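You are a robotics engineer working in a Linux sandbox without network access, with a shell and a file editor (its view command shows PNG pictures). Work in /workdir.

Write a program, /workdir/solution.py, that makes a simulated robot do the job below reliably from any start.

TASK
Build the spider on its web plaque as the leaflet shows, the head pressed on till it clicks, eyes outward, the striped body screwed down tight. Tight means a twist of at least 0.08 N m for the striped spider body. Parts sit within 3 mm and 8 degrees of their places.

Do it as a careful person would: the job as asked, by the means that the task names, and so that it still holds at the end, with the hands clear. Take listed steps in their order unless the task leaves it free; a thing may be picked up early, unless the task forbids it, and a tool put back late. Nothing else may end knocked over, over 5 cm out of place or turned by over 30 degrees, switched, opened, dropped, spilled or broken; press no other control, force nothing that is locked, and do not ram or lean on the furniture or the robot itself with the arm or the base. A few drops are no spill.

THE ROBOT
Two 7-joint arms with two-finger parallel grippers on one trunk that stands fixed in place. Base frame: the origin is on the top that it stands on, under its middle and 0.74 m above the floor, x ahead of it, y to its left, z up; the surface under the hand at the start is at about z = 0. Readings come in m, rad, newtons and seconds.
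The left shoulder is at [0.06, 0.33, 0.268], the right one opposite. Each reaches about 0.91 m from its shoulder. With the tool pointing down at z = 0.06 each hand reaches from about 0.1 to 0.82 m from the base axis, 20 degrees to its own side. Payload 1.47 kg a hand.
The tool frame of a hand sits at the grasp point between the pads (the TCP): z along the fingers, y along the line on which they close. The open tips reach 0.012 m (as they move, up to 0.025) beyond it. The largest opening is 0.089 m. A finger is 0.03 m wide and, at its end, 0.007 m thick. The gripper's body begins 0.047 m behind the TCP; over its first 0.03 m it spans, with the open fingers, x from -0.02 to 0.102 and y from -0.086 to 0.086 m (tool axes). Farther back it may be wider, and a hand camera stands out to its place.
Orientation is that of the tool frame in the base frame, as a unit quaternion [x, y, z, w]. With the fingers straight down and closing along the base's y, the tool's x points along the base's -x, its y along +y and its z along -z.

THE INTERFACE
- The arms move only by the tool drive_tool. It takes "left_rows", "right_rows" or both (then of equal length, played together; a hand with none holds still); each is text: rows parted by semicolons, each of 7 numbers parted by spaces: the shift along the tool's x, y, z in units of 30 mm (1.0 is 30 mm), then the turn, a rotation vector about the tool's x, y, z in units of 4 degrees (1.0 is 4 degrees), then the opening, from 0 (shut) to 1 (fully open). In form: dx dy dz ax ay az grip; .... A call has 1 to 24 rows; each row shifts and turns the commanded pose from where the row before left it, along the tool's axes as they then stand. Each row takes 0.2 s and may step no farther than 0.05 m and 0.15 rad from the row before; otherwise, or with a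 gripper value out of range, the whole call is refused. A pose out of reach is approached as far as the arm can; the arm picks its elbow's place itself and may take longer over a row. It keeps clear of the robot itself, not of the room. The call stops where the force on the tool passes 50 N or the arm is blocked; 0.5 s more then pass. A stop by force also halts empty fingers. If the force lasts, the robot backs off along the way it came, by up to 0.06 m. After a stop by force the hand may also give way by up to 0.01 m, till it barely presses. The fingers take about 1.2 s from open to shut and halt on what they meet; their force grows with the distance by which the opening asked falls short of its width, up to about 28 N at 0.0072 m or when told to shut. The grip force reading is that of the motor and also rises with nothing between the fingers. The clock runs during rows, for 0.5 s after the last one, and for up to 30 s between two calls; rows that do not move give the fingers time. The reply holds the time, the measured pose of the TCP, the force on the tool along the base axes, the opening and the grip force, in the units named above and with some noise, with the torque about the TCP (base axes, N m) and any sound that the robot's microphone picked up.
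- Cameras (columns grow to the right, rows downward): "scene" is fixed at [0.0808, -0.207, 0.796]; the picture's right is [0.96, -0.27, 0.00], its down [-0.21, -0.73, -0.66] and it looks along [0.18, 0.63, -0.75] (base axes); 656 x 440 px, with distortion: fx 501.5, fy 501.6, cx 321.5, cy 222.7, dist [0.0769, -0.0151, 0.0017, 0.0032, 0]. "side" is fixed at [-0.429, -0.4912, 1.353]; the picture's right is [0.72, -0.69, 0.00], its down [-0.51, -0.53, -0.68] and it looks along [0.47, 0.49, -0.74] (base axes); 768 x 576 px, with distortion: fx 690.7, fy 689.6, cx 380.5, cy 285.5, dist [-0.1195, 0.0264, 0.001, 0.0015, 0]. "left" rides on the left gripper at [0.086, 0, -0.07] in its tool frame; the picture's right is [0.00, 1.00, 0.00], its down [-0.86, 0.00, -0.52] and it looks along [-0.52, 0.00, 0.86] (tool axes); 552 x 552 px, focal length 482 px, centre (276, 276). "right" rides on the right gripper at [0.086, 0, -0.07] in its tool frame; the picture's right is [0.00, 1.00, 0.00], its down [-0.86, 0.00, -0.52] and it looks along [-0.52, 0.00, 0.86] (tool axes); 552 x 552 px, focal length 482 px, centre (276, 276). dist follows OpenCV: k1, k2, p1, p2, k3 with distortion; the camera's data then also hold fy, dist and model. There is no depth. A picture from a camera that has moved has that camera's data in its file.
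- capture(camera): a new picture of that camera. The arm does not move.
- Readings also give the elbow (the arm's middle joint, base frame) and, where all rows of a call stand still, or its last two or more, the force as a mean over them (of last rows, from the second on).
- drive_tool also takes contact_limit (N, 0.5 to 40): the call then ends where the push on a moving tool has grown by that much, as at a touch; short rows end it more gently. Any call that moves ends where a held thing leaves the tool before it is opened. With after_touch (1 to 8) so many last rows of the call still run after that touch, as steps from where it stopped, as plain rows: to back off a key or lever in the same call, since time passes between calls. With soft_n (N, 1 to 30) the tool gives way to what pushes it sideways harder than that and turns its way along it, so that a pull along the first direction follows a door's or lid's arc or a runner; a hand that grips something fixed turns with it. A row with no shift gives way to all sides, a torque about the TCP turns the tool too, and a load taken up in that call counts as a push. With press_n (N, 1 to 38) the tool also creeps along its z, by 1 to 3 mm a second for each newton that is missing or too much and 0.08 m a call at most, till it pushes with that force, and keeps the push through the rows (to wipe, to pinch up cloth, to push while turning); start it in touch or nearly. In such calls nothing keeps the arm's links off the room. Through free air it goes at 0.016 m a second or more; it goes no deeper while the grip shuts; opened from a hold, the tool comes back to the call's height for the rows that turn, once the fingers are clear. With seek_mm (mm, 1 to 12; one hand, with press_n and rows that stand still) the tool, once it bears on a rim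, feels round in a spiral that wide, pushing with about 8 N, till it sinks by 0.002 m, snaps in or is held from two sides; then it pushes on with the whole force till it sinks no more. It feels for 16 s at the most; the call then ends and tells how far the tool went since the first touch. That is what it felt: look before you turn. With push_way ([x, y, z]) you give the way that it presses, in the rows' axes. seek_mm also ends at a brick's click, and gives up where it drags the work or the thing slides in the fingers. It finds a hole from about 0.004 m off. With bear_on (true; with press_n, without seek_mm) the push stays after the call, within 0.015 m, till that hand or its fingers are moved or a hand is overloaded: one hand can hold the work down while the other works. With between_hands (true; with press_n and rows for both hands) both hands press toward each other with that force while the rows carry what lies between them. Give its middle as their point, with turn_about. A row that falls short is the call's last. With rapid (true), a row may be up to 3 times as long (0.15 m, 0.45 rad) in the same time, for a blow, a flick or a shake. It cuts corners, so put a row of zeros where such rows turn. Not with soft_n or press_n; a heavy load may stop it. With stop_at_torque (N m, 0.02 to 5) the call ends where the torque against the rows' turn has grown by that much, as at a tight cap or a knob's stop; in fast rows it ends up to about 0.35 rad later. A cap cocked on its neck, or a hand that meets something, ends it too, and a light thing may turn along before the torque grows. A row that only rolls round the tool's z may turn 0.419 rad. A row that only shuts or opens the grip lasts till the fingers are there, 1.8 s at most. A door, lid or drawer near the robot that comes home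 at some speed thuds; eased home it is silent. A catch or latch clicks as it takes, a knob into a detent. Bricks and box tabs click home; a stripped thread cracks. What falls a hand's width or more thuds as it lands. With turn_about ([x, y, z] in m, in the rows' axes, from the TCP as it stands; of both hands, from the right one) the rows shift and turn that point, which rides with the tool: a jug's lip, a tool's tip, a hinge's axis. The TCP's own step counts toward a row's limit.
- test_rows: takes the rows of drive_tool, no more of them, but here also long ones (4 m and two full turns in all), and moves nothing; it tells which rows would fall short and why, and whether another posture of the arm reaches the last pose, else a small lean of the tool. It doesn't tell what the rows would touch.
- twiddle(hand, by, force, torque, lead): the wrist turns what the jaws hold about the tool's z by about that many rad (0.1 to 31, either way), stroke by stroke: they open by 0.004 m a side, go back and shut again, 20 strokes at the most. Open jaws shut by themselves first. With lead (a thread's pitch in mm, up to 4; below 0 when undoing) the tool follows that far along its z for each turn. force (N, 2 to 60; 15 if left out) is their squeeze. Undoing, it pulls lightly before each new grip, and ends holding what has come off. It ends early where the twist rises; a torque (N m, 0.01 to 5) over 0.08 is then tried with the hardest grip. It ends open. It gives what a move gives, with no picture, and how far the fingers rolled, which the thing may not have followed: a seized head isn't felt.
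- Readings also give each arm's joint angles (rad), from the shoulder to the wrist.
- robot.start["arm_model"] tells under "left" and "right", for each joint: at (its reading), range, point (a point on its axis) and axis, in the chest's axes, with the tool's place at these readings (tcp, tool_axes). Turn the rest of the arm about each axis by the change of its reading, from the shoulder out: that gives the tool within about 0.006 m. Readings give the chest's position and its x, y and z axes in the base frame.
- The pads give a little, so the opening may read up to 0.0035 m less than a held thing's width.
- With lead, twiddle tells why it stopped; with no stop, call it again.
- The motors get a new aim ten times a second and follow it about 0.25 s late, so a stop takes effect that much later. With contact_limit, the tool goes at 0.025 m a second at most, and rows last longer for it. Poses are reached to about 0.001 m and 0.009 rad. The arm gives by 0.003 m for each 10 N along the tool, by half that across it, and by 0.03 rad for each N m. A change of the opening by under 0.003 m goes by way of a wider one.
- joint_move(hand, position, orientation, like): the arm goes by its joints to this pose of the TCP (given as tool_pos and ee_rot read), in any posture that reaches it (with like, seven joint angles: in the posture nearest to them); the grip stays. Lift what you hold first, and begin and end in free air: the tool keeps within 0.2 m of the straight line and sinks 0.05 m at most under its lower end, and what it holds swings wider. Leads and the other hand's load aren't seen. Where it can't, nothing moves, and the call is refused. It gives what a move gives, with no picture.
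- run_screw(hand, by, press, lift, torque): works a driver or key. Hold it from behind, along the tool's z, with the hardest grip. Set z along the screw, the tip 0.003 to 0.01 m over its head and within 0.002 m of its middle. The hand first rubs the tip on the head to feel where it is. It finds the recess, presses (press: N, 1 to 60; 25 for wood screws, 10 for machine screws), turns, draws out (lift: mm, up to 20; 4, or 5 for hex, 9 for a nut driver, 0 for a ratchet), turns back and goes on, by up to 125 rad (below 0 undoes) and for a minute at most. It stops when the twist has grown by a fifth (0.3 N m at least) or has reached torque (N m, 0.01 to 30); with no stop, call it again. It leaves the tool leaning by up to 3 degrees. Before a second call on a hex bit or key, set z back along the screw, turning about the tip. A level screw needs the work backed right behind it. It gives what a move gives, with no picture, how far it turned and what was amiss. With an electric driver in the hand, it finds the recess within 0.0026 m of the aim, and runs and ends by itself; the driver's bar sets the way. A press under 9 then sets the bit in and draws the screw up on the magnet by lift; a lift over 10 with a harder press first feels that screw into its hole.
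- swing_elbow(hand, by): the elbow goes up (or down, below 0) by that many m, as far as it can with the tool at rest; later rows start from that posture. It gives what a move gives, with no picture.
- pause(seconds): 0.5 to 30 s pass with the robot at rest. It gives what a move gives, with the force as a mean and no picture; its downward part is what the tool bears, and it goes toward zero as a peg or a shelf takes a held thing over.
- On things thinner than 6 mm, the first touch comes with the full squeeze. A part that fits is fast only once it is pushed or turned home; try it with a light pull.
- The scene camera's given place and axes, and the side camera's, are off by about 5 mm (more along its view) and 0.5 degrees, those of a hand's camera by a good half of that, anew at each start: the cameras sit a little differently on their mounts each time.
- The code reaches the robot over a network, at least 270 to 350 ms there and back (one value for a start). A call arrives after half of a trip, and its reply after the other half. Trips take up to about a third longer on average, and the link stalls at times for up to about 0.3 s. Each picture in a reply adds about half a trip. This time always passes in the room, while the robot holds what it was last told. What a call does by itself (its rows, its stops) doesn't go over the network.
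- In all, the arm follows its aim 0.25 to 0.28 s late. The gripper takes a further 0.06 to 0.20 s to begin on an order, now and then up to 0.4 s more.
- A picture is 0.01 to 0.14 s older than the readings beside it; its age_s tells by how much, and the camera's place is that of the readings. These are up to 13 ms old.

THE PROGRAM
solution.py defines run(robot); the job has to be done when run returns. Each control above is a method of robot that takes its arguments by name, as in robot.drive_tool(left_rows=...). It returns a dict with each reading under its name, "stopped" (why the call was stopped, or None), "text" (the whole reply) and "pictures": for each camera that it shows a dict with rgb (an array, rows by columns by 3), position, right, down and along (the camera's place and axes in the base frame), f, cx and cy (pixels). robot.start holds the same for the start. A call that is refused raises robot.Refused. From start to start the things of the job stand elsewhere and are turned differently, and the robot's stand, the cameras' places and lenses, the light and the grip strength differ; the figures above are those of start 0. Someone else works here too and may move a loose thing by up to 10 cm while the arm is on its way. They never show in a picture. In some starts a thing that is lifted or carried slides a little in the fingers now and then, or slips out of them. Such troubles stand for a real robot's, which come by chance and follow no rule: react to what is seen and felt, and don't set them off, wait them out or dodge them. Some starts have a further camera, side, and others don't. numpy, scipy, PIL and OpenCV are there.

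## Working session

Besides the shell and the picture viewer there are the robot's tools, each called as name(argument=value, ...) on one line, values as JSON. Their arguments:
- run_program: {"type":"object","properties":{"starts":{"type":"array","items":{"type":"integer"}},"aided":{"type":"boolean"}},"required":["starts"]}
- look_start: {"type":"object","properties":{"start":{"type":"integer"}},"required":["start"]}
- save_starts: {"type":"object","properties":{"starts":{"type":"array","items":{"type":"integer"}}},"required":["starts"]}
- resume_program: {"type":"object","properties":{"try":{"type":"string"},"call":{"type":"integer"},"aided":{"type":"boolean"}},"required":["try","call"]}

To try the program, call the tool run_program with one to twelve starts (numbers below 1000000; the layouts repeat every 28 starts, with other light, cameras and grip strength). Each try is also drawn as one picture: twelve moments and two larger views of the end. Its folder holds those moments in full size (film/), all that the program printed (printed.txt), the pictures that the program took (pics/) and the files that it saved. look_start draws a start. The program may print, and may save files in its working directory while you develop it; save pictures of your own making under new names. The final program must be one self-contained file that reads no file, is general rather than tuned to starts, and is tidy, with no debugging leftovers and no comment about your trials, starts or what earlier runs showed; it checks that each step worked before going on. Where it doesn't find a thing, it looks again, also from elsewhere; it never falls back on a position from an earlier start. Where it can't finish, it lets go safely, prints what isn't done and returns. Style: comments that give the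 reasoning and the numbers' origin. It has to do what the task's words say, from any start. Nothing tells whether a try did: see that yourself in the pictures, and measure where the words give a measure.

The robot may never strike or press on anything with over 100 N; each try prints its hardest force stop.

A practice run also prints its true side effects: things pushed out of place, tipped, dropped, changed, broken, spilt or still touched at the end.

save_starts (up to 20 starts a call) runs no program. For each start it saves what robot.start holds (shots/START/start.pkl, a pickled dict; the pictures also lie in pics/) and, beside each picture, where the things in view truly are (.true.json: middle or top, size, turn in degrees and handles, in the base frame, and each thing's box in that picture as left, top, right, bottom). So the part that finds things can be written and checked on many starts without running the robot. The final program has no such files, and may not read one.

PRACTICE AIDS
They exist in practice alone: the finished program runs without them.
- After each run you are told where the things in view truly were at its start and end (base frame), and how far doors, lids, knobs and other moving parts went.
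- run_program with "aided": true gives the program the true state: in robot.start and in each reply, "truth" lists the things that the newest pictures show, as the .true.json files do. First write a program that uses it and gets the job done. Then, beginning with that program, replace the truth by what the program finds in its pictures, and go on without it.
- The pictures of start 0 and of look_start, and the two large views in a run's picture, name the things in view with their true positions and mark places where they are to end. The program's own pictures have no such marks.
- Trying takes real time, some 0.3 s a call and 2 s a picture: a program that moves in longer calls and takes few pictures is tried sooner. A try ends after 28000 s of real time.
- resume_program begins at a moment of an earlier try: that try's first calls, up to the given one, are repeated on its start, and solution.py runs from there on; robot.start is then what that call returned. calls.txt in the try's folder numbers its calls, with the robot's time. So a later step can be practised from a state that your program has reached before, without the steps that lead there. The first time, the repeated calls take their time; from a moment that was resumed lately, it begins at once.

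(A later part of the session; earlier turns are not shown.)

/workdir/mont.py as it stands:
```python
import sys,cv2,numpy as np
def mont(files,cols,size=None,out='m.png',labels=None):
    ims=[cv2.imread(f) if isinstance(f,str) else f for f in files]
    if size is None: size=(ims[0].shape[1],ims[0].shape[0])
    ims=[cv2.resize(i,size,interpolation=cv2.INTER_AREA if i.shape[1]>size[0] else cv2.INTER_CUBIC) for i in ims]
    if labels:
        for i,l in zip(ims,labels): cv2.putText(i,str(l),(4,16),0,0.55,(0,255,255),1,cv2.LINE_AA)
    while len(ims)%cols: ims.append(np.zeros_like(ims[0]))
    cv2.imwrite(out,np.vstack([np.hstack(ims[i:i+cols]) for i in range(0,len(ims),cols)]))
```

```bash
cd /workdir && cat src/50_sight.py && cat src/00_head.py
```

```text
# ---------------------------------------------------------------------------------------------------------------
# Looking round, and keeping track of what has been seen
# ---------------------------------------------------------------------------------------------------------------

# The leaflet's order: head, short legs, long legs, body.
SEATS = ([("head", HEAD_SEAT)] + [(kind, socket_seat(a)) for kind in ("short", "long") for a in SOCKETS[kind]]
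         + [("body", BODY_SEAT)])
BODY = len(SEATS) - 1
# Least share of its outline that a part shows when it is really there; other dark things come up to about this.
LIKELY = {"short": 0.4, "long": 0.42, "head": 0.55, "body": 0.45}
HUB_SPHERES = np.vstack([np.c_[circle(0, 0, 24 * MM, 24), np.full((24, 2), (12 * MM, 9 * MM))],
                         np.c_[circle(0, 0, WEB_RADIUS - 4 * MM, 72), np.full((72, 2), 4 * MM)],
                         np.array([(0, 0, 20, 15), (0, 0, 35, 6)]) * MM])
TABLE = np.stack(np.meshgrid(np.arange(-0.04, 0.68, 0.005), np.arange(-0.25, 0.95, 0.005), [0.0]), -1)[:, :, 0]


class Part:
    """A loose part as it was last seen."""

    def __init__(self, kind, T, share):
        self.kind, self.T, self.share = kind, T, share
        self.sightings = []               # (view, pixel of the pivot)
        self.looks = []                   # the directions from which it has been examined
        self.misses = 0                   # how many views in a row have not shown it
        self.failed = []                  # tool poses at which taking it did not work

    @property
    def centre(self):
        return apply(self.T, SHAPES[self.kind].pivot)


class Sight:
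    """What the camera on the working hand has found out."""

    def __init__(self, robot, arm, room):
        self.robot, self.arm, self.room = robot, arm, room
        self.correction = np.eye(4)       # the camera's true place on its mount
        self.plaque = None
        self.loose = []
        self.seated = []                  # numbers of the SEATS that are filled
        self.tumbled = set()              # the kinds of which a part may no longer stand upright
        self.bare = np.zeros(TABLE.shape[:2], bool)
        self.overviews = [View(robot.start["pictures"][h], robot.start[f"{h}_finger_gap"]) for h in ("left", "right")]
        self.measure_room()

    def measure_room(self):
        """Find the wall and the leaflets.  Till they are seen, they are taken to be as near as they can be."""
        centres, radii, _ = self.arm.chain.spheres(self.arm.q, hand_spheres(self.arm.gap))
        self.room.wall = find_wall(self.overviews) or (centres[0, :, 1] + radii).max() + 0.025
        self.room.leaflets = find_leaflets(self.overviews)
        self.room.front = min([leaflet[0, 3] for leaflet in self.room.leaflets], default=0.45) + 0.18
        log("room", self.room.wall, [six(T) for T in self.room.leaflets])

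    def mounted(self, plaque=None):
        """Shapes and poses of the parts on the plaque."""
        return [(SHAPES[SEATS[i][0]], (self.plaque if plaque is None else plaque) @ SEATS[i][1]) for i in self.seated]

    def things(self, but=None):
        """Spheres of all that stands on the table."""
        spheres = [SHAPES[p.kind].spheres_at(p.T) for p in self.loose if p is not but and p.share > LIKELY[p.kind]]
        if self.plaque is not None:
            spheres += [shape.spheres_at(T) for shape, T in self.mounted()]
            spheres.append(np.c_[apply(self.plaque, HUB_SPHERES[:, :3]), HUB_SPHERES[:, 3]])
        return np.vstack(spheres + [np.zeros((0, 4))])

    def clutter(self, tool, gap):
        """How much of the hand is low over table that is not bare, leaving out what lies at the fingertips."""
        hand = hand_spheres(gap)
        centres = apply(tool, hand[:, :3])
        low = (centres[:, 2] - hand[:, 3] < 0.025) & (np.linalg.norm((centres - tool[:3, 3])[:, :2], axis=1) > 0.02)
        cells = np.clip(np.round((centres[low, :2] - TABLE[0, 0, :2]) / 0.005), 0, np.array(self.bare.shape[::-1]) - 1)
        return min(np.sum(~self.bare[tuple(cells.astype(int).T[::-1])]) / 4, 1.0)

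    def on_plaque(self, point):
        return np.linalg.norm((point - self.plaque[:3, 3])[:2]) < WEB_RADIUS

    def look(self):
        view = View(self.robot.capture(camera=self.arm.hand)["pictures"][self.arm.hand], self.arm.gap, self.correction)
        self.arm.anchor(view.tool)
        return view

    def look_at(self, target, distance, azimuths=(), tilt=31, aside=(0, 0), shun=lambda way: 0):
        """A view of the target, if it can be from about one of these directions and this tilt (degrees); or None.

        `aside` turns the camera so that the target lies so many degrees to the right of and above the middle.
        `shun` gives a further cost for each direction from the target to the camera.
        """
        self.room.things, poses = self.things(), []
        back = spin(z=np.pi / 2) @ shift(z=-distance) @ spin(-aside[1] * DEG, -aside[0] * DEG)
        for a, t, farther in product(np.arange(12) * 30 * DEG + sum(azimuths[:1]), (-15, 0, 15, 31, 42), (0, 0.06, 0.14)):
            camera = shift(*target) @ spin(z=a) @ spin(y=-t * DEG) @ DOWN @ shift(z=-farther) @ back
            if not self.room.hides(camera[:3, 3], np.asarray(target) + (0, 0, 0.01)):
                off = min([abs(wrap(a - wanted)) for wanted in azimuths], default=0)
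                cost = 2.5 * off + abs(t - tilt) / 12 + 45 * farther + shun(unit(camera[:3, 3] - target))
                poses.append((cost, camera @ inverse(CAMERA_MOUNT)))
        return None if self.arm.go(poses) is None else self.look()

    # The plaque

    def direction(self, view, web):
        """The plaque's pose from its web's.  Once parts are on it, they tell which way it points."""
        if not self.seated:
            return plaque_direction(view, web)
        return max((web @ spin(z=30 * k * DEG) for k in range(12)), key=lambda way: sum(
            fit(shape, [view], T, [.001] * 3 + [.03] * 3, (3, 2))[1] for shape, T in self.mounted(way)[:5]))

    def track_plaque(self, view, held=()):
        """Bring the plaque's pose up to date.  False if the view does not show it about where it was."""
        T, share = fit(WEB, [view], self.plaque, [.004, .004, .001, .003, .003, .04], (12, 7, 4, 2.5),
                       prior=upright(*self.plaque[:2, 3], 0, heading(self.plaque)), blockers=self.mounted() + list(held))
        log("track", six(inverse(self.plaque) @ T), share, view=view, plaque=T, seated=list(self.seated))
        if share > 0.55:
            self.plaque = T
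        return share > 0.55

    def locate_plaque(self, held=None):
        """Find the plaque afresh, and give a view of all of it.  `held` is the shape and pose of what is in the hand."""
        for attempt in range(8):
            place = self.plaque[:3, 3] + (0.08 * np.r_[circle(0, 0, 1, 3)[attempt % 3], 0] if attempt > 3 else 0)
            view = self.look_at(place, 0.3 if attempt < 2 else 0.4, tilt=15, aside=(0, 0 if held is None else 15),
                                azimuths=(attempt * 2.0,)[:attempt])
            web = view and find_plaque(view, [] if held is None else [(held[0], view.tool @ held[1])])
            log("locate", web is not None and six(web), view=view)
            if web is not None:
                near = np.linalg.norm((web[:3, 3] - place)[:2]) < 0.04
                self.plaque = self.direction(view, web)
                if near and self.track_plaque(view, [] if held is None else [(held[0], view.tool @ held[1])]):
                    return view
        raise Trouble("the plaque is not to be found")

    def calibrate(self):
        """Find the camera's true place from three views of the web, which must stay where it is meanwhile."""
        for _ in range(4):
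            views, first = [], heading(self.arm.tool) + np.pi
            way = -1 if self.arm.q[6] < 0 else 1              # the way that the wrist has room to turn
            for turn, tilt, aside in ((0, 31, (-8, 4)), (1.6, 5, (8, 4)), (3.1, 31, (0, 8))):
                view = self.look_at(self.plaque[:3, 3], 0.22, (first - way * turn,), tilt, aside)
                web = view and find_plaque(view)
                if web is None or np.linalg.norm((web - self.plaque)[:2, 3]) > 0.02:
                    break
                views.append(view)
                self.plaque = upright(*web[:2, 3], 0, heading(web))
            else:
                correction, web, miss = calibrate(views, self.plaque)
                log("calibrated", six(correction), six(web), miss, view=views[1])
                if miss < 0.4 and np.abs(correction[:2, 3]).max() < 0.01:
                    self.correction, self.plaque = correction, self.direction(views[1], web)
                    for view in self.overviews[:1] + self.overviews[2:]:
                        view.correct(correction)
                    return
            self.locate_plaque()
        raise Trouble("the camera could not be checked against the web")

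    # The loose parts

    def notice(self, view):
        """Bring the list of loose parts and the map of the bare table up to date."""
        pixels = view.project(TABLE)
        seen = view.shows(pixels) & (np.linalg.norm(TABLE - view.eye, axis=2) < 0.6)
        wood = cv2.remap(beyond_wood(view, "orange"), pixels.astype(np.float32), None, cv2.INTER_LINEAR)
        self.bare[seen] = (wood[seen] > -0.2) & (wood[seen] < 0.4)
        known, found = list(self.mounted()), []
        for kind in ("body", "short", "long", "head"):
            shape = SHAPES[kind]
            for spot in spots_of(kind, view, kind in self.tumbled) if self.wanted(kind) else ():
                place = view.on_level(spot, shape.pivot[2])
                # A patch on something that is already accounted for is no further part.
                taken = [np.linalg.norm(view.project(apply(T, other.pivot)) - spot) / scale_at(view, place)
                         < (0.03 if other is SHAPES["body"] else 0.016 if kind == "head" else 0.009) for other, T in known]
                on_table = np.all((TABLE[0, 0] - place < 0.03)[:2] & (place - TABLE[-1, -1] < 0.03)[:2])
                if any(taken) or not on_table or self.room.hides(view.eye, place) or np.linalg.norm(place - view.eye) > 0.65:
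                    continue
                part = Part(kind, *fit_resting(kind, view, spot, self.mounted(), kind in self.tumbled))
                part.sightings.append((view, spot))
                found.append(part)
                if part.share > LIKELY[kind]:
                    known.append((shape, part.T))
        for old in list(self.loose):
            same = [p for p in found if p.kind == old.kind and np.linalg.norm(
                p.sightings[0][1] - view.project(old.centre)) < 0.018 * scale_at(view, old.centre)]
            found = [p for p in found if p not in same]
            plain = view.shows(view.project(old.centre + np.c_[circle(0, 0, .03, 8), np.zeros(8)])).all()
            plain, likely = plain and not self.room.hides(view.eye, old.centre), old.share > LIKELY[old.kind]
            if plain and likely and all(p.share < 0.7 for p in same):      # it may be just where it was seen before
                T, share = best_fit(old.kind, [view], [old.T], [.003] * 3 + [.03] * 3, self.mounted())
                again = Part(old.kind, grounded(old.kind, view, T), share)
                again.sightings.append((view, view.project(again.centre)))
                same += [again] * (share > LIKELY[old.kind])
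            if same:
                new = max(same, key=lambda p: p.share + 0.15 * rests_flat(p.kind, p.T))
                old.sightings, old.misses = old.sightings + new.sightings, 0
                if plain and new.share > 0.35 or new.share > old.share + 0.1:
                    old.T, old.share = new.T, new.share
            elif plain:                   # glare can hide a part from one side
                old.misses += 1
                if old.misses > likely:
                    self.loose.remove(old)
        self.loose += found
        self.room.things = self.things()
        log("notice", [(p.kind, round(p.share, 2), *(p.centre * 1000).round().astype(int).tolist()) for p in self.loose if p.share > .3 and view.shows(view.project(p.centre))], view=view, loose=[(p.kind, p.T, p.share) for p in self.loose])

    def wanted(self, kind):
        """How many parts of this kind are still to be put on."""
        return sum(k == kind and i not in self.seated for i, (k, _) in enumerate(SEATS))

    def all_found(self):
        found = [p.kind for p in self.loose if p.share > LIKELY[p.kind] and not p.misses]
        return all(found.count(kind) >= self.wanted(kind) for kind in SHAPES)

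    def sweep(self, near, distance=0.42, radius=1.0):
        """Views that cover the table between them, from one place outward."""
        cells = TABLE[::5, ::5].reshape(-1, 3)
        away = np.linalg.norm(cells - near, axis=1)
        reach = np.linalg.norm((cells - SHOULDER[self.arm.hand])[:, :2], axis=1)
        unseen = (self.room.free(cells) > 0) & (reach > 0.08) & (reach < 0.7) & (away < radius)
        apart = np.linalg.norm(cells[:, None] - cells, axis=2)
        while unseen.sum() > 8:
            worth = (apart < 0.35 * distance) @ (unseen * np.exp(-away / 0.15))
            best = np.argmax(worth * unseen)
            unseen &= apart[best] > 0.05
            view = self.look_at(cells[best], distance, tilt=12, aside=(0, 5))
            if view:
                covered = view.shows(view.project(cells + (0, 0, 0.02)), 35) & ~self.room.hides(view.eye, cells + (0, 0, 0.02))
                unseen &= ~(covered & (np.linalg.norm(cells - view.eye, axis=1) < 1.4 * distance))
                yield view

    def survey(self):
        """Find the plaque, calibrate the camera on it, and find the parts round it."""
        # The kit lies before its leaflet, which is the one next to the wall.
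        middle = np.array([0.3, max([leaflet[1, 3] for leaflet in self.room.leaflets], default=0.3), 0])
        for view in self.sweep(middle):
            self.overviews.append(view)
            self.plaque = find_plaque(view)
            if self.plaque is not None:
                break
        else:
            raise Trouble("the plaque is not to be found")
        self.calibrate()
        for view in self.overviews[:1] + self.overviews[2:]:
            self.notice(view)
        for view in self.sweep(self.plaque[:3, 3]):
            self.overviews.append(view)
            self.notice(view)
            if self.all_found():
                break
        self.measure_room()

    def search(self, near, distance, radius=1.0):
        """Look for parts that are not where they were."""
        for view in self.sweep(np.r_[near[:2], 0], distance, radius):
            self.notice(view)
            if self.all_found():
                break

    def examine(self, part):
        """Look at a part closely, from several sides if need be.  True if its pose is then sure."""
        kind, part.sightings = part.kind, []

        def side_on(way):
            """Only from the side is a leg's peg plainly unlike its foot."""
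            return abs(way @ part.T[:3, 1]) if kind in SOCKETS else 1

        def shun(way):
            return 15 * max(0.4 - side_on(way), 0) + sum(24 * max(way @ other - 0.75, 0) for other in part.looks[-2:])

        for attempt in range(4):
            front = (heading(part.T) + np.pi,) if kind == "head" and not attempt else ()
            view = self.look_at(part.centre, 0.2, front, aside=(0, 6), shun=shun)
            if view is None:
                return False
            part.looks.append(unit(view.eye - part.centre))
            if self.on_plaque(part.centre):
                self.track_plaque(view)
            self.notice(view)
            if part not in self.loose:
                return False
            if part.misses:
                continue
            if (part.share > 0.7 and side_on(part.looks[-1]) > 0.25 and rests_flat(kind, part.T)
                    and not self.on_plaque(part.centre) and (kind in SOCKETS or kind not in self.tumbled)):
                return True
            if len(part.sightings) > 1:
                part.T, part.share = self.weigh(part)
                log("anyhow", six(part.T), lean(part.T) / DEG, part.share)
                if part.share > (0.6 if attempt < 2 else 0.45):
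                    return True
        return False

    def weigh(self, part):
        """A part's pose and share from all its sightings, but for the worst one if there are more than two."""
        kind, blockers = part.kind, self.mounted()
        views, spots = map(list, zip(*part.sightings))
        guesses = [part.T] + [turned_round(kind, part.T)] * (kind in SOCKETS)
        fits = [best_fit(kind, views, [T], [.005] * 3 + [.06] * 3, blockers) for T in guesses]
        T, share = likeliest(kind, fits + fit_anyhow(kind, views, spots, blockers))
        if len(views) < 3:
            return T, share
        views.remove(min(views, key=lambda view: fit(SHAPES[kind], [view], T, [1e-4] * 6, (2,), blockers=blockers)[1]))
        return best_fit(kind, views, [T], [.003] * 3 + [.06] * 3, blockers)
"""Build the toy spider on its web plaque.

All lengths are in metres and all angles in radians unless a name says otherwise.  A pose is a 4 x 4 matrix.
"""
from contextlib import suppress
from itertools import islice, product

import cv2
import numpy as np
from scipy import ndimage
from scipy.optimize import least_squares
from scipy.spatial import ConvexHull
from scipy.spatial.transform import Rotation

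MM = 0.001
DEG = np.pi / 180


class Setback(Exception):
    """A step did not work; it may work when tried afresh."""


class Slipped(Setback):
    """What the fingers held is gone."""


class Trouble(Exception):
    """The job cannot go on."""


def unit(v):
    v = np.asarray(v, float)
    return v / np.maximum(np.linalg.norm(v, axis=-1, keepdims=True), 1e-12)


def wrap(angle):
    return (angle + np.pi) % (2 * np.pi) - np.pi


def pose(position=(0, 0, 0), turn=(0, 0, 0)):
    """The pose with this position and this rotation vector."""
    T = np.eye(4)
    T[:3, :3] = Rotation.from_rotvec(turn).as_matrix()
    T[:3, 3] = position
    return T


def shift(x=0.0, y=0.0, z=0.0):
    return pose((x, y, z))


def spin(x=0.0, y=0.0, z=0.0):
    return pose(turn=(x, y, z))


def inverse(T):
    out = np.eye(4)
    out[:3, :3] = T[:3, :3].T
    out[:3, 3] = -T[:3, :3].T @ T[:3, 3]
    return out


def apply(T, points):
    return np.asarray(points) @ T[:3, :3].T + T[:3, 3]


def turn_of(T):
    return Rotation.from_matrix(T[:3, :3]).as_rotvec()


def gap_between(A, B):
    """Distance and angle between two poses."""
    D = inverse(A) @ B
    return np.linalg.norm(D[:3, 3]), np.linalg.norm(turn_of(D))


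def heading(T):
    return np.arctan2(T[1, 0], T[0, 0])


def lean(T):
    """Angle between a pose's z axis and the vertical."""
    return np.arccos(np.clip(T[2, 2], -1, 1))


def upright(x, y, z, yaw):
    return pose((x, y, z), (0, 0, yaw))


# Fingers straight down, the camera on the -x side and looking toward +x.
DOWN = spin(y=np.pi)
```

```bash
cd /workdir && cat src/20_arm.py src/60_grasp.py
```

```text
# ---------------------------------------------------------------------------------------------------------------
# Moving an arm
# ---------------------------------------------------------------------------------------------------------------

FULL_GAP = 0.089
ROW_SHIFT, ROW_TURN = 0.03, 4 * DEG
# The hand camera as given: it looks 31 degrees off the fingers.  Its x is the picture's right, its z the view.
CAMERA_MOUNT = shift(0.086, 0, -0.07) @ spin(y=-np.arctan2(0.517, 0.856)) @ spin(z=np.pi / 2)
# Joint moves do not end with the wrist (joint 6) nearly straight, nor pass through straight with a thing in the hand.
BENT = 0.22
# Nothing on the table stands higher than this, but for the spider's body once it is on.
TRAVEL_FLOOR = 0.05


def strain(q):
    """How much each posture is to be shunned: joints near their ends, twisted links, a wrist that is bent backward."""
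    q = np.atleast_2d(q)
    twist, bend = np.abs(q[:, 2]), q[:, 5]
    return (4 * np.maximum(0.35 - joint_room(q), 0) + 0.5 * np.abs(q[:, 4]) + 0.3 * twist
            + 3 * np.maximum(twist - 1, 0) + 4 * np.maximum(0.5 - np.abs(bend), 0) + 2.0 * (bend < 0))


class Arm:
    """One arm: plans its way round the room by joint moves, and makes short straight moves by rows."""

    def __init__(self, robot, hand, room):
        self.robot, self.hand, self.room = robot, hand, room
        self.chain = Chain(hand)
        self.other = None                 # the other Arm
        self.reading = robot.start
        self.halted = False               # whether the last call was stopped or fell short
        self.bias = np.zeros(3)           # where the hand camera's data put the tool, less where its reading does
        self.aim = self.tool              # rows go on from the commanded pose, which may be some mm off the measured
        self.opening = 1.0
        self.load = np.zeros((0, 4))      # what it holds, as spheres in the tool frame
        self.least_gap = -np.inf          # with the fingers nearer than this, the load is gone
        self.trail = []                   # the postures from which the last joint moves began
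        self.random = np.random.default_rng(0)

    def read(self, name):
        return self.reading[f"{self.hand}_{name}"]

    @property
    def q(self):
        return np.array(self.read("joint angles"))

    @property
    def tool(self):
        return pose(self.read("tool_pos") + self.bias, Rotation.from_quat(self.read("ee_rot")).as_rotvec())

    def anchor(self, seen):
        """Take the tool to be where the latest picture has it: the two differ by about 1 mm, as the posture has it."""
        change = seen[:3, 3] - self.tool[:3, 3]
        self.bias = self.bias + change
        self.aim = shift(*change) @ self.aim

    @property
    def gap(self):
        return self.read("finger_gap")

    @property
    def force(self):
        return np.array(self.read("force"))

    def slack(self, q, gap=None, margin=10 * MM, things=None, load=None, floor=0.0):
        """For each posture, how much clearance is left over; below zero it comes too near to something.

        The hand needs `margin`.  The links need 22 mm from the room: their shapes are only known to about 10 mm, and
        a joint move leaves the elbow about as far from where it was asked to be.
        """
        q = np.atleast_2d(q)
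        if len(q) > 300:
            return np.concatenate([self.slack(q[i:i + 300], gap, margin, things, load, floor)
                                   for i in range(0, len(q), 300)])
        things = self.room.things if things is None else things
        in_hand = np.vstack([hand_spheres(self.gap if gap is None else gap), self.load if load is None else load])
        centres, radii, link = self.chain.spheres(q, in_hand)

        def of(*links):
            chosen = np.isin(link, links)
            return centres[:, chosen], radii[chosen]

        theirs, their_radii, _ = self.other.chain.spheres(self.other.q, hand_spheres(self.other.gap))
        robot = np.vstack([self.room.mast, np.c_[theirs[0], their_radii]])
        own = SELF_MARGIN + max(0.6 * margin, 1.5 * MM)
        left = [self.room.distance(*of(7), floor) - margin, self.room.distance(*of(6), 0.07) - max(margin, 8 * MM),
                self.room.distance(*of(2, 3, 4, 5), 0.07) - 22 * MM,
                nearest(*of(2, 3, 4, 5, 6, 7), robot[:, :3], robot[:, 3]) - 20 * MM,
                nearest(*of(6, 7), *of(0, 1, 2)) - own, nearest(*of(5), *of(0, 1, 2)) - own - 12 * MM,
                nearest(*of(7), *of(3, 4, 5)) - own - 8 * MM, 0.3 * (joint_room(q) - 0.06)]
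        if len(things):
            left.append(nearest(*of(7), things[:, :3], things[:, 3]) - margin)
        return np.min(left, 0)

    def _may_end(self, q):
        """Whether joint moves from here can end in each of these postures.

        The robot keeps to the posture that it is given only with the elbow high, and with joints 1 and 3 out of line.
        """
        tilt, twist, bend = q[..., 1], np.abs(q[..., 2]), q[..., 5]
        kept = (tilt > 0.25 * twist - 0.95) & (tilt < 1.3 - 0.25 * twist) & ((np.abs(tilt) > 0.07) | (twist < 0.7))
        return kept & (np.abs(bend) > BENT) & ((bend * self.q[5] > 0) | (len(self.load) == 0))

    def _clear(self, a, b, ends, **how):
        """Whether the straight way in joint space is clear.  Near the way's two ends the hand may be closer to things."""
        way = np.linspace(a, b, int(np.abs(b - a).max() / 0.025) + 2)
        need = np.zeros(len(way))
        for end, spare in ends:
            need = np.minimum(need, spare + 0.03 * np.abs(way - end).max(1))
        coarse = slice(None, None, 6)
        return np.all(self.slack(way[coarse], **how) >= need[coarse]) and np.all(self.slack(way, **how) >= need)

    def route(self, goal, **how):
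        """Postures to pass on the way to the goal (two trees grown toward each other), or None."""
        start = self.q
        ends = [(q, min(self.slack(q, **how)[0], 0) - MM) for q in (start, goal)]
        if self._clear(start, goal, ends, **how):
            return [goal]
        trees = [[[start]], [[goal]]]
        # The likeliest ways out are to rise from either end, and to go back the way the arm came.
        hints = [[], []]
        for end, height in product((0, 1), (0.05, 0.1, 0.16)):
            raised = self.chain.follow(trees[end][0][0], shift(z=height) @ self.chain.tool(trees[end][0][0]))
            hints[end] += [] if raised is None else [raised[-1]]
        hints[0] += self.trail[::-1]
        for attempt in range(500):
            here, there = trees[attempt % 2], trees[1 - attempt % 2]
            if hints[attempt % 2]:
                sample, stride = hints[attempt % 2].pop(0), np.inf
            else:
                sample = start + (goal - start) * self.random.random() + self.random.normal(0, 0.25 + attempt / 200, 7)
                stride = 0.9
            branch = min(here, key=lambda b: np.linalg.norm(b[-1] - sample))
            step = sample - branch[-1]
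            new = branch[-1] + step * min(1, stride / (np.linalg.norm(step) + 1e-9))
            if not self._may_end(new) or self.slack(new, **how)[0] < 0 or not self._clear(branch[-1], new, ends, **how):
                continue
            here.append(branch + [new])
            for twig in sorted(there, key=lambda b: np.linalg.norm(b[-1] - new))[:2]:
                if self._clear(new, twig[-1], ends, **how):
                    way = here[-1] + twig[::-1]
                    return self._shortened(way if attempt % 2 == 0 else way[::-1], ends, **how)
        return None

    def _shortened(self, way, ends, **how):
        out, i = [], 0
        while i < len(way) - 1:
            i = next(j for j in range(len(way) - 1, i, -1) if j == i + 1 or self._clear(way[i], way[j], ends, **how))
            out.append(way[i])
        return out

    def _pieces(self, a, b):
        """Cut a stretch up till joint_move takes it.

        The tool may stray 0.2 m from the line and sink 0.05 m, and what it holds has to turn by about the shortest way.
        """
        way = np.linspace(a, b, 13)
        tools = [self.chain.tool(q) for q in way]
        at = np.array([T[:3, 3] for T in tools])
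        stray = np.linalg.norm(at - np.linspace(at[0], at[-1], 13), axis=1).max()
        swing = gap_between(tools[0] @ pose(turn=turn_of(inverse(tools[0]) @ tools[-1]) / 2), tools[6])[1]
        if stray < 0.13 and at[:, 2].min() > min(at[0, 2], at[-1, 2]) - 0.035 and (swing < 0.3 or len(self.load) == 0):
            return [b]
        cut = min(way[2:-2], key=lambda q: np.linalg.norm(2 * q - a - b) + 100 * max(BENT - abs(q[5]), 0)
                  + 10 * (not self._may_end(q)))
        return self._pieces(a, cut) + self._pieces(cut, b)

    def _joint_move(self, q):
        T = self.chain.tool(q)
        self._note(self.robot.joint_move(hand=self.hand, position=T[:3, 3].tolist(), like=q.tolist(),
                                         orientation=Rotation.from_matrix(T[:3, :3]).as_quat().tolist()),
                   shift(*self.bias) @ T)

    def _stride(self, q, floor):
        """One joint move.  Close to the column the robot refuses these, but rows along the same way may do."""
        start = self.q
        self.trail = self.trail[-9:] + [start]
        try:
            self._joint_move(q)
        except self.robot.Refused:
            way, at = np.linspace(self.q, q, int(np.abs(q - self.q).max() / 0.4) + 2)[1:], self.q
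            stations = [shift(*self.bias) @ self.chain.tool(w) for w in way]
            for T in stations:
                at = at if at is None else self.clear_to(T, at, margin=3 * MM, floor=floor - 0.012)
            log("refused", self.q, q.round(2), self.slack(q), "rows:", at)
            return at is not None and all(self.move(T) for T in stations) and gap_between(self.tool, T)[0] < 0.01
        if self.reading["stopped"]:       # it has met something: go back a little the way it came
            with suppress(self.robot.Refused):
                self._joint_move(self.q + (start - self.q) * min(1, 0.25 / (np.abs(start - self.q).max() + 1e-6)))
            raise Setback("the arm met something on its way")
        return not self.halted

    def travel(self, goal, floor=TRAVEL_FLOOR):
        """Bring the tool to where this posture has it.  False if there is no clear way or the robot does not take it."""
        for _ in range(3):
            way = self.route(goal, margin=12 * MM, floor=floor)
            if way is None:
                log("no route", self.q, goal.round(2))
                return False
            stops = [q for a, b in zip([self.q] + way, way) for q in self._pieces(a, b)]
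            for q in stops:
                if not self._stride(q, floor):
                    return False
                if q is not stops[-1] and np.abs(self.q - q).max() > 0.15:
                    log("other posture", self.q, q.round(2))
                    break                 # the robot took another posture, so the rest of the way is planned anew
            else:
                return True
        return False

    def options(self, poses, lead=lambda q, T: q, **how):
        """Clear postures for any of these poses, the easiest first and unlike each other, as (posture, pose) pairs.

        Each pose comes with a cost, or with two: for a wrist that is bent forward and one that is bent backward.
        `lead` gives for each posture the one from which it is to be approached, or None if there is none.
        """
        sets = [self.chain.postures(shift(*-self.bias) @ T) for _, T in poses]
        q, which = np.vstack(sets + [np.zeros((0, 7))]), np.repeat(np.arange(len(sets)), [len(s) for s in sets])
        cost = np.linalg.norm((q - self.q) * [1, 1, .7, 1, .7, .7, .25], axis=1) + strain(q)
        cost += np.array([np.broadcast_to(extra, 2) for extra, _ in poses]).reshape(-1, 2)[which, (q[:, 5] < 0) * 1]
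        cost[~self._may_end(q)] = np.inf
        order = np.argsort(cost)[:np.isfinite(cost).sum()]
        tried = []
        for first in range(0, len(order), 120):
            batch = order[first:first + 120]
            slack = self.slack(q[batch], **how)
            for i in batch[slack >= 0][np.argsort((cost[batch] + 80 * np.maximum(0.012 - slack, 0))[slack >= 0])]:
                if len(tried) == 40:
                    return
                if all(np.abs(q[i] - other).max() > apart for other, apart in tried):
                    start = lead(q[i], poses[which[i]][1])
                    tried.append((q[i], 0.12 if start is None else 0.4))
                    if start is not None:
                        yield start, poses[which[i]][1]

    def go(self, poses, floor=TRAVEL_FLOOR):
        """Go to whichever of these (cost, pose) pairs is easiest.  Returns the pose, or None."""
        ways = islice(self.options(poses, margin=12 * MM, floor=floor), 6)
        return next((T for q, T in ways if self.travel(q, floor)), None)

    def clear_to(self, T, q=None, spare=0.0, **how):
        """The posture at T if the rows from the posture q (or from here) to T are clear, else None."""
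        way = self.chain.follow(self.q if q is None else q, shift(*-self.bias) @ T)
        return way[-1] if way is not None and self.slack(way, **how).min() >= -spare else None

    def ways_in(self, poses, around, **how):
        """Ways to work at one of these (cost, pose) pairs, the easiest first.

        `around` gives for a pose those from which the hand comes and to which it leaves by rows.  Each way is the
        posture at the first of these, and the pose.
        """
        def lead(q, T):
            first, *others = around(T)
            start = self.clear_to(first, q, **how)
            usable = start is not None and start[5] * q[5] > 0 and self._may_end(start)
            return start if usable and all(self.clear_to(other, q, **how) is not None for other in others) else None

        poses = sorted(poses, key=lambda p: np.min(p[0] + np.array([0, 2])))
        for first in range(0, len(poses), 12):
            yield from islice(self.options(poses[first:first + 12], lead, **how), 4)

    def enter(self, poses, around, **how):
        """Go to where one of these ways begins.  Gives its pose, or None."""
        ways = islice(self.ways_in(poses, around, **how), 6)
        return next((T for q, T in ways if self.travel(q) and self.clear_to(T, spare=4 * MM, **how) is not None), None)

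    def _note(self, reply, aim=None):
        self.reading = reply
        self.halted = bool(reply["stopped"]) or "out of reach" in reply["text"]
        self.aim = self.tool if aim is None or self.halted else aim
        log_reply(reply, self)  # log
        if self.gap < self.least_gap:
            raise Slipped("it slipped out of the fingers")
        return reply

    def rows(self, T, step=0.03, turn=0.12):
        D = inverse(self.aim) @ T
        count = int(max(np.linalg.norm(D[:3, 3]) / step, np.linalg.norm(turn_of(D)) / turn, 0.01) - 1e-6) + 1
        count = min(count, 22)
        part = turn_of(D) / count
        return [np.r_[spin(*(part * k))[:3, :3].T @ D[:3, 3] / count / ROW_SHIFT, part / ROW_TURN, self.opening]
                for k in range(count)]

    def _text(self, rows):
        return {f"{self.hand}_rows": "; ".join(" ".join(f"{v:.5f}" for v in row) for row in rows)}

    def drive(self, rows, aim=None, **how):
        return self._note(self.robot.drive_tool(**self._text(rows), **how), aim)

    def still(self, count=1):
        return [np.r_[np.zeros(6), self.opening]] * count

    def move(self, T, step=0.03, **how):
        """Straight to T.  True if nothing stopped it."""
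        self.drive(self.rows(T, step), T, **how)
        return not self.halted

    def settle(self, T, within=0.6 * MM, tries=2):
        """Bring the measured pose onto T.  The joints move in steps of 0.1 degrees, so it can take a few nudges."""
        for attempt in range(tries):
            error = T @ inverse(self.tool)
            miss = T[:3, 3] - self.tool[:3, 3]
            if np.linalg.norm(miss * [1, 1, 0.4]) < within and np.linalg.norm(turn_of(error)) < 0.5 * DEG:
                return True
            gain = 1.0 if attempt == 0 else 0.7
            aim = spin(*(gain * turn_of(error))) @ self.aim
            aim[:3, 3] = self.aim[:3, 3] + gain * miss
            if not self.move(aim):
                break
        return False

    def grip(self, gap):
        self.opening = float(np.clip(gap / FULL_GAP, 0, 1))
        return self.drive(self.still(), self.aim)


# ---------------------------------------------------------------------------------------------------------------
# Ways to hold the parts
# ---------------------------------------------------------------------------------------------------------------

# The opening to come down with, and the one to let go with between a part's neighbours.
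OPEN = {"short": 30 * MM, "long": 30 * MM, "head": 44 * MM, "body": 72 * MM}
RELEASE = {"short": 19 * MM, "long": 19 * MM, "head": 36 * MM, "body": 64 * MM}
# The TCP stands so far above a part's pivot that the fingertips reach about 6 mm past it.
RISE = {"short": 18.5 * MM, "long": 18.5 * MM, "head": 17.5 * MM, "body": 16.5 * MM}
# What a detour by way of a free spot on the table costs, in the units of a posture's strain.
DETOUR = 7.0


class Grasp:
    """The tool's pose in a part's frame as the fingers come down (`at`) and once they have shut (`held`)."""

    def __init__(self, cost, width, at, held=None, direct=False):
        self.cost, self.width, self.at, self.held = cost, width, at, at if held is None else held
        self.direct = direct              # whether the part can be put in its place when held so


def leg_grasps(kind):
    """By the knee's flat sides; failing that, by the hip.  A lying leg goes by the knee's round sides or by the shin."""
    knee, hip, out = shift(*SHAPES[kind].pivot), shift(z=HIP_Z), []
    # The pads are best 7 mm toward the foot, where the neighbouring legs are farther off.  A knee that lies on the
    # table can only be taken with their corners.
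    pitches = range(-180, 180, 15)
    holds = [(1.0 * (off < 0), KNEE_WIDTH, knee, pitch, off, 0) for pitch in pitches for off in (7, -7)]
    holds += [(2.0, BAR_WIDTH, hip, pitch, -5, 0) for pitch in (0, -15, -30, -45)]
    holds += [(4.0, KNEE_WIDTH, knee, pitch, off, 3.5) for pitch in pitches for off in (11, -11) if abs(pitch) > 30]
    for (cost, width, centre, pitch, off, back), flip in product(holds, (0, 1)):  # unflipped, the camera sees the peg
        held = spin(y=pitch * DEG) @ shift(off * MM, 0, RISE[kind] + back * MM) @ spin(z=flip * np.pi) @ DOWN
        # The pads square the light leg up as they shut; from 27 degrees they may hold it askew instead.
        for roll, extra in ((0, 0), (-14, 1.2), (14, 1.2), (-27, 3), (27, 3)):
            out.append(Grasp(cost + 1.5 * flip + extra, width, centre @ spin(x=roll * DEG) @ held, centre @ held,
                             centre is knee and abs(pitch) <= 30 and abs(roll) < 20))
    for side, roll, skew, flip in product((-1, 1), (35, 45, 55), (0, -14, 14), (0, 1)):
        # Square to the line that halves the knee's bend, and with the tips just short of the bars.
        tips = spin(y=(6.5 + skew) * DEG) @ shift(0, -side * 3 * MM) @ spin(x=side * roll * DEG)
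        at = knee @ tips @ shift(0, -side * 7 * MM, 22.5 * MM) @ spin(z=(side / 2 + flip) * np.pi) @ DOWN
        out.append(Grasp(6.0 + abs(skew) / 7, 2 * KNEE_RADIUS, at))
    along = SHAPES[kind].spheres[-2, :3] - SHAPES[kind].pivot                     # from the knee to the foot
    shin = knee @ shift(*0.75 * along) @ spin(y=np.arctan2(-along[2], along[0]))
    for side, flip in product((-1, 1), (0, 1)):               # good only for laying it down another way round
        out.append(Grasp(18.0, BAR_WIDTH, shin @ spin(x=side * np.pi / 2) @ shift(z=24.7 * MM) @ spin(z=flip * np.pi) @ DOWN))
    return out


def ball_grasps(kind):
    """Across the widest ring of the head or the body."""
    middle, out = shift(*SHAPES[kind].pivot), []
    for yaw, pitch, roll, off in product(range(0, 360, 30), range(-180, 180, 15), (0, -20, 20), (0, -7, 7)):
        held = middle @ spin(y=pitch * DEG) @ spin(x=roll * DEG) @ shift(off * MM, 0, RISE[kind]) @ DOWN
        at, cost = spin(z=yaw * DEG) @ held, abs(roll) / 15 + abs(off) / 7
        if kind == "body":                # it is the same all round
            out.append(Grasp(cost, WIDTH[kind], at, held, direct=roll == off == 0 and abs(pitch) <= 30))
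        else:                             # by the cheeks, 2 mm off the hub; best with the camera before the eyes
            cost += {180: 0, 0: 1.5}.get(yaw, 1 if yaw % 180 in (30, 150) else 3)
            direct = yaw % 180 == 0 and roll == 0 and abs(pitch) <= 15
            out.append(Grasp(cost, WIDTH[kind], shift(2 * MM) @ at, direct=direct))
    return out


GRASPS = {kind: leg_grasps(kind) if kind in SOCKETS else ball_grasps(kind) for kind in SHAPES}


def slant(tool):
    """Angle between the fingers and straight down."""
    return np.pi - lean(tool)


def raised(T, axis, left=0.0):
    """T's rotation, turned by the shortest way till this axis (in the base frame) is only `left` off straight up."""
    angle = max(np.arccos(np.clip(axis[2], -1, 1)) - left, 0)
    return pose(turn=unit(np.cross(axis, (0, 0, 1)) + 1e-9 * T[:3, 1]) * angle) @ pose(turn=turn_of(T))


def on_table(kind, T):
    """T shifted till the part touches the table, with its pivot over the origin."""
    return shift(*-apply(T, SHAPES[kind].pivot)[:2], -apply(T, SHAPES[kind].corners)[:, 2].min()) @ T


def restings(kind, held, tool=DOWN):
    """Poses in which the hand can put a part on the table: as upright as it allows, then less and less so."""
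    hand, now = hand_spheres(OPEN[kind]), tool @ held
    for left in np.arange(0, lean(now) + 15 * DEG, 15 * DEG):
        T = on_table(kind, raised(now, now[:3, 2], left))
        there = T @ inverse(held)
        if slant(there) < 69 * DEG and (apply(there, hand[:, :3])[:, 2] - hand[:, 3]).min() > 0:
            yield T


def toppling(T):
    """The cost of letting a part go in this pose.  From a lean of 35 degrees the head still rights itself."""
    return 12 * max(lean(T) - 20 * DEG, 0)
```

```bash
cd /workdir && cat dev/rd.py dev/ev.sh src/01_log.py; cut -c1-220 runs/026_start35/log.txt | head -40; echo; cut -c1-220 runs/026_start30/log.txt | sed -n 1,60p
```

```text
from lay import *
import glob
from mont import mont
def items(run):
    out=[];f=open(f'runs/{run}/data.pkl','rb')
    while True:
        try: out.append(pickle.load(f))
        except EOFError: return out
def V(item):
    v=item[1]['view'];return View(v['picture'],v['gap'],v['correction'])
def crop(view,p,half=.06,size=260,overlay=None):
    c=view.project(np.asarray(p,float));h=half*scale_at(view,p);k=size/(2*h)
    M=np.array([[k,0,size/2-k*c[0]],[0,k,size/2-k*c[1]]])
    im=cv2.warpAffine(view.picture['rgb'],M,(size,size),flags=cv2.INTER_CUBIC);im=np.ascontiguousarray((255*(im[...,::-1]/255.)**.65).astype(np.uint8))
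    for kind,T,col in overlay or ():
        for x in view.project(apply(T,SHAPES[kind].outline(view,T,1.5)[0])): cv2.circle(im,tuple((x*k+M[:,2]).round().astype(int)),0,col,-1)
    return im
def grid(ims,labels,path='pics/v1.png',cols=5):
    ims=[im.copy() for im in ims]
    for im,l in zip(ims,labels): cv2.putText(im,str(l),(3,14),0,.45,(0,255,255),1)
    while len(ims)%cols: ims.append(ims[0]*0)
    cv2.imwrite(path,np.vstack([np.hstack(ims[i:i+cols]) for i in range(0,len(ims),cols)]))
#!/bin/bash
# events only
grep -E "DROP|SETBACK|SLIPPED|refused|no route|other posture|set down| short \[|fetch|anyhow|reply|stroke|hold |check |pushed" $1/log.txt | grep -v "changed by as much" | sed 's/  */ /g; s/ q \[.*change/ chg/; s/cost \[/c[/' | cut -c1-${2:-170}


import pickle, time as _time
np.set_printoptions(precision=3, suppress=True, linewidth=200)
_T0 = _time.time()
_N = [0]
def six(T): return np.r_[T[:3, 3] * 1000, turn_of(T) / DEG].round(1)
def log(*words, **data):
    with open("log.txt", "a") as f:
        if data:
            view = data.get("view")
            if view is not None:
                data["view"] = dict(picture=view.picture, gap=view.gap, correction=inverse(view.given) @ view.camera)
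            with open("data.pkl", "ab") as g:
                pickle.dump((words[0], data), g)
            words = (f"[{_N[0]}]",) + words
            _N[0] += 1
        print(f"{_time.time() - _T0:5.0f}", *[round(w, 3) if isinstance(w, float) else w for w in words], file=f)
def log_reply(reply, arm):
    extra = [l for l in reply["text"].splitlines() if not l.startswith(("time", "left_", "right_", "chest", "left joints allow", "right joints allow", "head pan"))]
    if extra or reply["stopped"]:
        log("  reply", reply["time"], reply["stopped"], "|".join(extra)[:330], arm.tool[:3, 3], arm.force, arm.gap, arm.q.round(2))
   10 room 0.64 [array([524., 288.,   0.,   0.,   0.,   0.]), array([ 516., -312.,    0.,    0.,    0.,    0.])]
   48 [0] calibrated [ 1.9  2.9  1.6  0.1 -1.5  4.5] [323.1 295.3   0.    0.    0.    7.7] 0.35
   54 [1] notice [('short', 0.95, 461, 453, 30), ('long', 0.83, 537, 557, 35), ('long', 0.9, 443, 307, 35), ('head', 0.96, 411, 511, 13)]
   61 [2] notice [('short', 0.95, 461, 453, 30), ('short', 0.84, 355, 19, 30), ('short', 0.73, 126, 238, 30), ('long', 0.92, 328, 503, 36), ('head', 0.3, 466, -70, 13)]
   90 [3] notice [('short', 0.95, 461, 453, 30), ('long', 0.9, 443, 307, 35), ('head', 0.96, 411, 511, 13), ('long', 0.92, 328, 503, 36), ('body', 0.82, 421, 118, 20), ('short', 0.84, 478, 444, 30), ('short', 0.85, 82, 6
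   94 room 0.636 [array([520., 328.,   0.,   0.,   0.,  -5.]), array([ 516., -312.,    0.,    0.,    0.,    0.])]
  113 [4] notice [('short', 0.95, 461, 453, 30), ('head', 0.85, 409, 507, 13), ('long', 0.92, 328, 503, 36), ('short', 0.84, 478, 444, 30)]
  137 [5] fetch head [408.6 506.7   0.    0.1  -0.   75.5] cost [2.347 8.006] slant 0.08 grasp [  -5.    0.   30. -180.    0.    0.] q [-0.347 -0.003 -0.115  2.531  0.002  0.616  0.852] change [-1.4 -0.3  0.  -0.1  0.2  
  140 shut 0.028 [-0.5 -0.7 -0.4  0.  -0.  -0. ] [-0.3  0.5  1.2]
  154 [6] hold head [ 0.396 -1.194  0.439 -0.031 -1.148 -0.384] 0.656 0.028
  154 [7] track [ 0.4 -1.   0.2 -0.4 -0.3 -0.1] 0.915
  160 [8] track [-0.5  0.2  0.2 -0.2 -0.1  0. ] 0.861
  162 lined up head [ -0.5  -0.4 -15.2   0.2  -0.1   0.1]
  165 lowered 6.276 [-1.2  0.4  2.1]
  168 pushed 5.776 [-9.4 -1.9 23. ] False
  170 pushed 5.276 [-12.4  -2.9  28.6] False
  170 SETBACK it does not go home
  180 [9] hold head [-0.529 -0.088 -0.044 -0.175 -0.044  0.549] 0.655 0.028
  180 [10] track [ 0.7 -0.8 -0.1  0.1  0.1 -0.1] 0.894
  186 [11] track [-0.4  0.9  0.1 -0.1 -0.1  0. ] 0.857
  189 lined up head [  0.1   0.  -14.9   0.1  -0.1  -0.3]
  193 lowered 6.196 [ 0.8 -2.5  2. ]
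  196 pushed 5.896 [-6.9 -3.1 19.6] False
  198 pushed 5.696 [-12.4  -3.3  30.2] False
  198 SETBACK it does not go home
  210 [12] hold head [ 1.193 -0.202  1.231 -0.539 -0.409  0.658] 0.969 0.028
  214   reply 106.1 stopped in row 7 (left hand): the force on the tool changed by as much as was asked; the commanded pose now lies on the row's line, as far along as the tool got stopped in row 7 (left hand): the force
  214 set down head [290.   50.    0.    0.    0.  -52.1] [-0.1  0.3 -1.7 -0.1  0.1  0. ] [ 0.1  0.7 -0.1]
  229 [13] notice [('short', 0.84, 355, 19, 30), ('short', 0.73, 126, 238, 30), ('head', 0.87, 289, 48, 13), ('short', 0.8, 152, 231, 30), ('short', 0.81, 115, 65, 31), ('head', 0.34, 159, 234, 13)]
  256 [14] fetch head [289.4  47.8   0.   -0.2   0.1 -51. ] cost [2.204 8.654] slant 0.161 grasp [  -5.    0.   30. -180.    0.    0.] q [ 0.731 -0.101  0.159  2.635  0.033  0.607 -0.026] change [-0.1  0.6  0.  -0.2 -0.2
  259 shut 0.027 [-0.6 -0.1  0.   0.2 -0.  -0.1] [ 0.6 -0.8  0.1]
  272 [15] hold head [-0.919 -1.161 -0.12  -0.02  -0.044 -1.108] 0.683 0.027
  273 [16] track [ 1.1 -0.5 -0.1  0.2  0.1 -0.1] 0.916
  278 [17] track [-0.1  0.5  0.1 -0.1 -0.1 -0. ] 0.836
  280 lined up head [  0.1   0.2 -15.8   0.2  -0.1  -0.2]
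  283 lowered 6.098 [-0.5 -0.2  3. ]
  285 pushed 5.798 [-9.1 -0.9 20.7] False
  288 pushed 5.598 [-14.8  -1.3  30.5] False
  288 SETBACK it does not go home
  295 [18] hold head [ 0.096 -0.105  0.077 -0.285 -0.75   0.44 ] 0.691 0.027

    3 room 0.644 [array([512., 388.,   0.,   0.,   0.,  -4.]), array([ 516., -308.,    0.,    0.,    0.,    0.])]
   36 [0] calibrated [-2.4  0.4 -0.2  0.1 -0.1 -0.2] [323.5 294.6   0.    0.    0.    2.5] 0.184
   47 [1] notice [('short', 0.79, 458, 388, 30), ('long', 0.69, 324, 506, 37), ('long', 0.97, 435, 542, 35)]
   54 [2] notice [('long', 0.93, 325, 506, 37), ('long', 0.87, 436, 543, 35), ('body', 0.82, 444, 30, 20), ('short', 0.94, 176, 262, 30), ('long', 0.97, 285, 590, 35), ('head', 0.57, 157, 421, 13)]
   80 [3] notice [('short', 0.54, 458, 389, 30), ('long', 0.93, 325, 506, 37), ('short', 0.94, 176, 262, 30), ('short', 0.73, 432, 139, 31), ('long', 0.99, 123, 511, 35), ('head', 0.34, 121, 531, 13)]
   97 [4] notice [('short', 0.78, 176, 263, 30), ('short', 0.73, 256, 6, 30), ('head', 0.36, 69, 11, 13)]
  101 room 0.644 [array([512., 384.,   0.,   0.,   0.,  -4.]), array([ 516., -308.,    0.,    0.,    0.,    0.])]
  130 [5] notice [('head', 0.83, 158, 421, 13), ('head', 0.34, 121, 531, 13)]
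  153 [6] fetch head [ 157.7  421.5    0.    -0.1    0.  -140.2] cost [3.842 6.878] slant 0.089 grasp [ -5.   0.  30.   0. 180.   0.] q [ 0.464 -0.648 -0.838  2.937  2.468 -0.796 -2.204] change [ 0.5  0.5  0.  -0.  -0.1 
  157 shut 0.028 [-0.1  0.6 -0.3 -0.   0.1 -0.1] [-0.7 -0.3  0.1]
  171 [7] hold head [-0.56   0.029  0.592 -0.711  7.288  1.308] 0.776 0.028
  171 [8] track [-0.1 -0.1  0.3 -0.   0.  -0. ] 0.983
  177 [9] track [ 0.1  0.1 -0.1  0.  -0.  -0. ] 0.952
  178 lined up head [ -1.4  -0.1 -14.7  -0.2   0.   -0.3]
  182 lowered 7.614 [-0.4  0.5  3. ]
  184 pushed 3.314 [-2.6  0.7 17.5] False
  187   reply 88.8 None heard: snap [0.282 0.293 0.035] [-4.4  0.  28.5] 0.028 [ 2.13 -0.63 -1.74  2.58  2.29 -0.79 -2.  ]
  187 pushed -2.386 [-4.4  0.  28.5] True
  193 [10] track [-0.7 -0.2  0.3 -0.   0.   0. ] 0.974
  193 check 0 [ 0.814 -0.01  -0.452 -2.391 -1.354  9.069] 0.705
  204 [11] track [ 0.   0.  -0.3  0.   0.   0. ] 1.0
  204 check 0 [ 0.066  0.395 -0.796 -1.795  0.43   9.634] 0.781
  214 [12] track [-0.2 -0.  -0.4 -0.  -0.  -0. ] 0.997
  214 check 0 [ 0.187  0.568 -0.59   1.096 -1.239  8.348] 0.631
  215 [13] track [-0. -0. -0. -0.  0. -0.] 0.997
  226 [14] notice [('short', 0.68, 176, 264, 30), ('head', 0.87, 277, 295, 13), ('head', 0.3, 343, 319, 13)]
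  233 [15] track [0.1 0.1 0.4 0.  0.  0. ] 0.947
  236 [16] notice [('head', 0.86, 277, 293, 18), ('head', 0.3, 343, 319, 13), ('head', 0.31, 269, 321, 13)]
  244 [17] track [ 0.2 -0.1 -0.4 -0.  -0.   0. ] 0.909
  257 [18] notice [('short', 0.68, 176, 264, 30), ('head', 0.77, 273, 294, 15)]
  271 anyhow [ 275.6  292.2    7.8   -2.6   -2.2 -164.9] 2.359 0.771
  292 [19] fetch head [ 275.6  292.2    7.8   -2.6   -2.2 -164.9] cost [4.037 7.818] slant 17.023 grasp [  4.2  -0.   31.2 178.5  -0.   23.5] q [ 0.506 -0.414 -0.485  2.822 -0.089  0.963 -2.74 ] change [-0.1 -0.2 -0.1 -0
  296 shut 0.028 [-0.1 -0.2 -0.  -0.1 -0.  -0.1] [-0.2  0.1  0.8]
  307 [20] hold head [  0.324  -0.002   1.221  -1.116 -18.22   -1.33 ] 0.775 0.028
  308 [21] track [ 3.2 -0.5  0.8  0.   0.  -0.8] 0.024
  317 [22] locate False
  326 [23] locate False
  334 [24] locate False
  343 [25] locate False
  358 [26] locate False
  370 [27] locate False
  382 [28] locate False
  399 [29] locate False
  408 [30] hold head [-1.512 -0.165 -0.402 -0.174  0.18   0.039] 0.748 0.028
  411   reply 210.4 stopped in row 3 (left hand): the force on the tool changed by as much as was asked; the commanded pose now lies on the row's line, as far along as the tool got stopped in row 3 (left hand): the force
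  412   reply 211.7 stopped in row 2 (left hand): the force on the tool changed by as much as was asked; the commanded pose now lies on the row's line, as far along as the tool got stopped in row 2 (left hand): the force
  412 set down head [410. 455.   0.  -0.   0.  21.] [ -1.8  -1.4 -29.7  -0.1  -0.2   0. ] [-1.   0.3  0.7]
```

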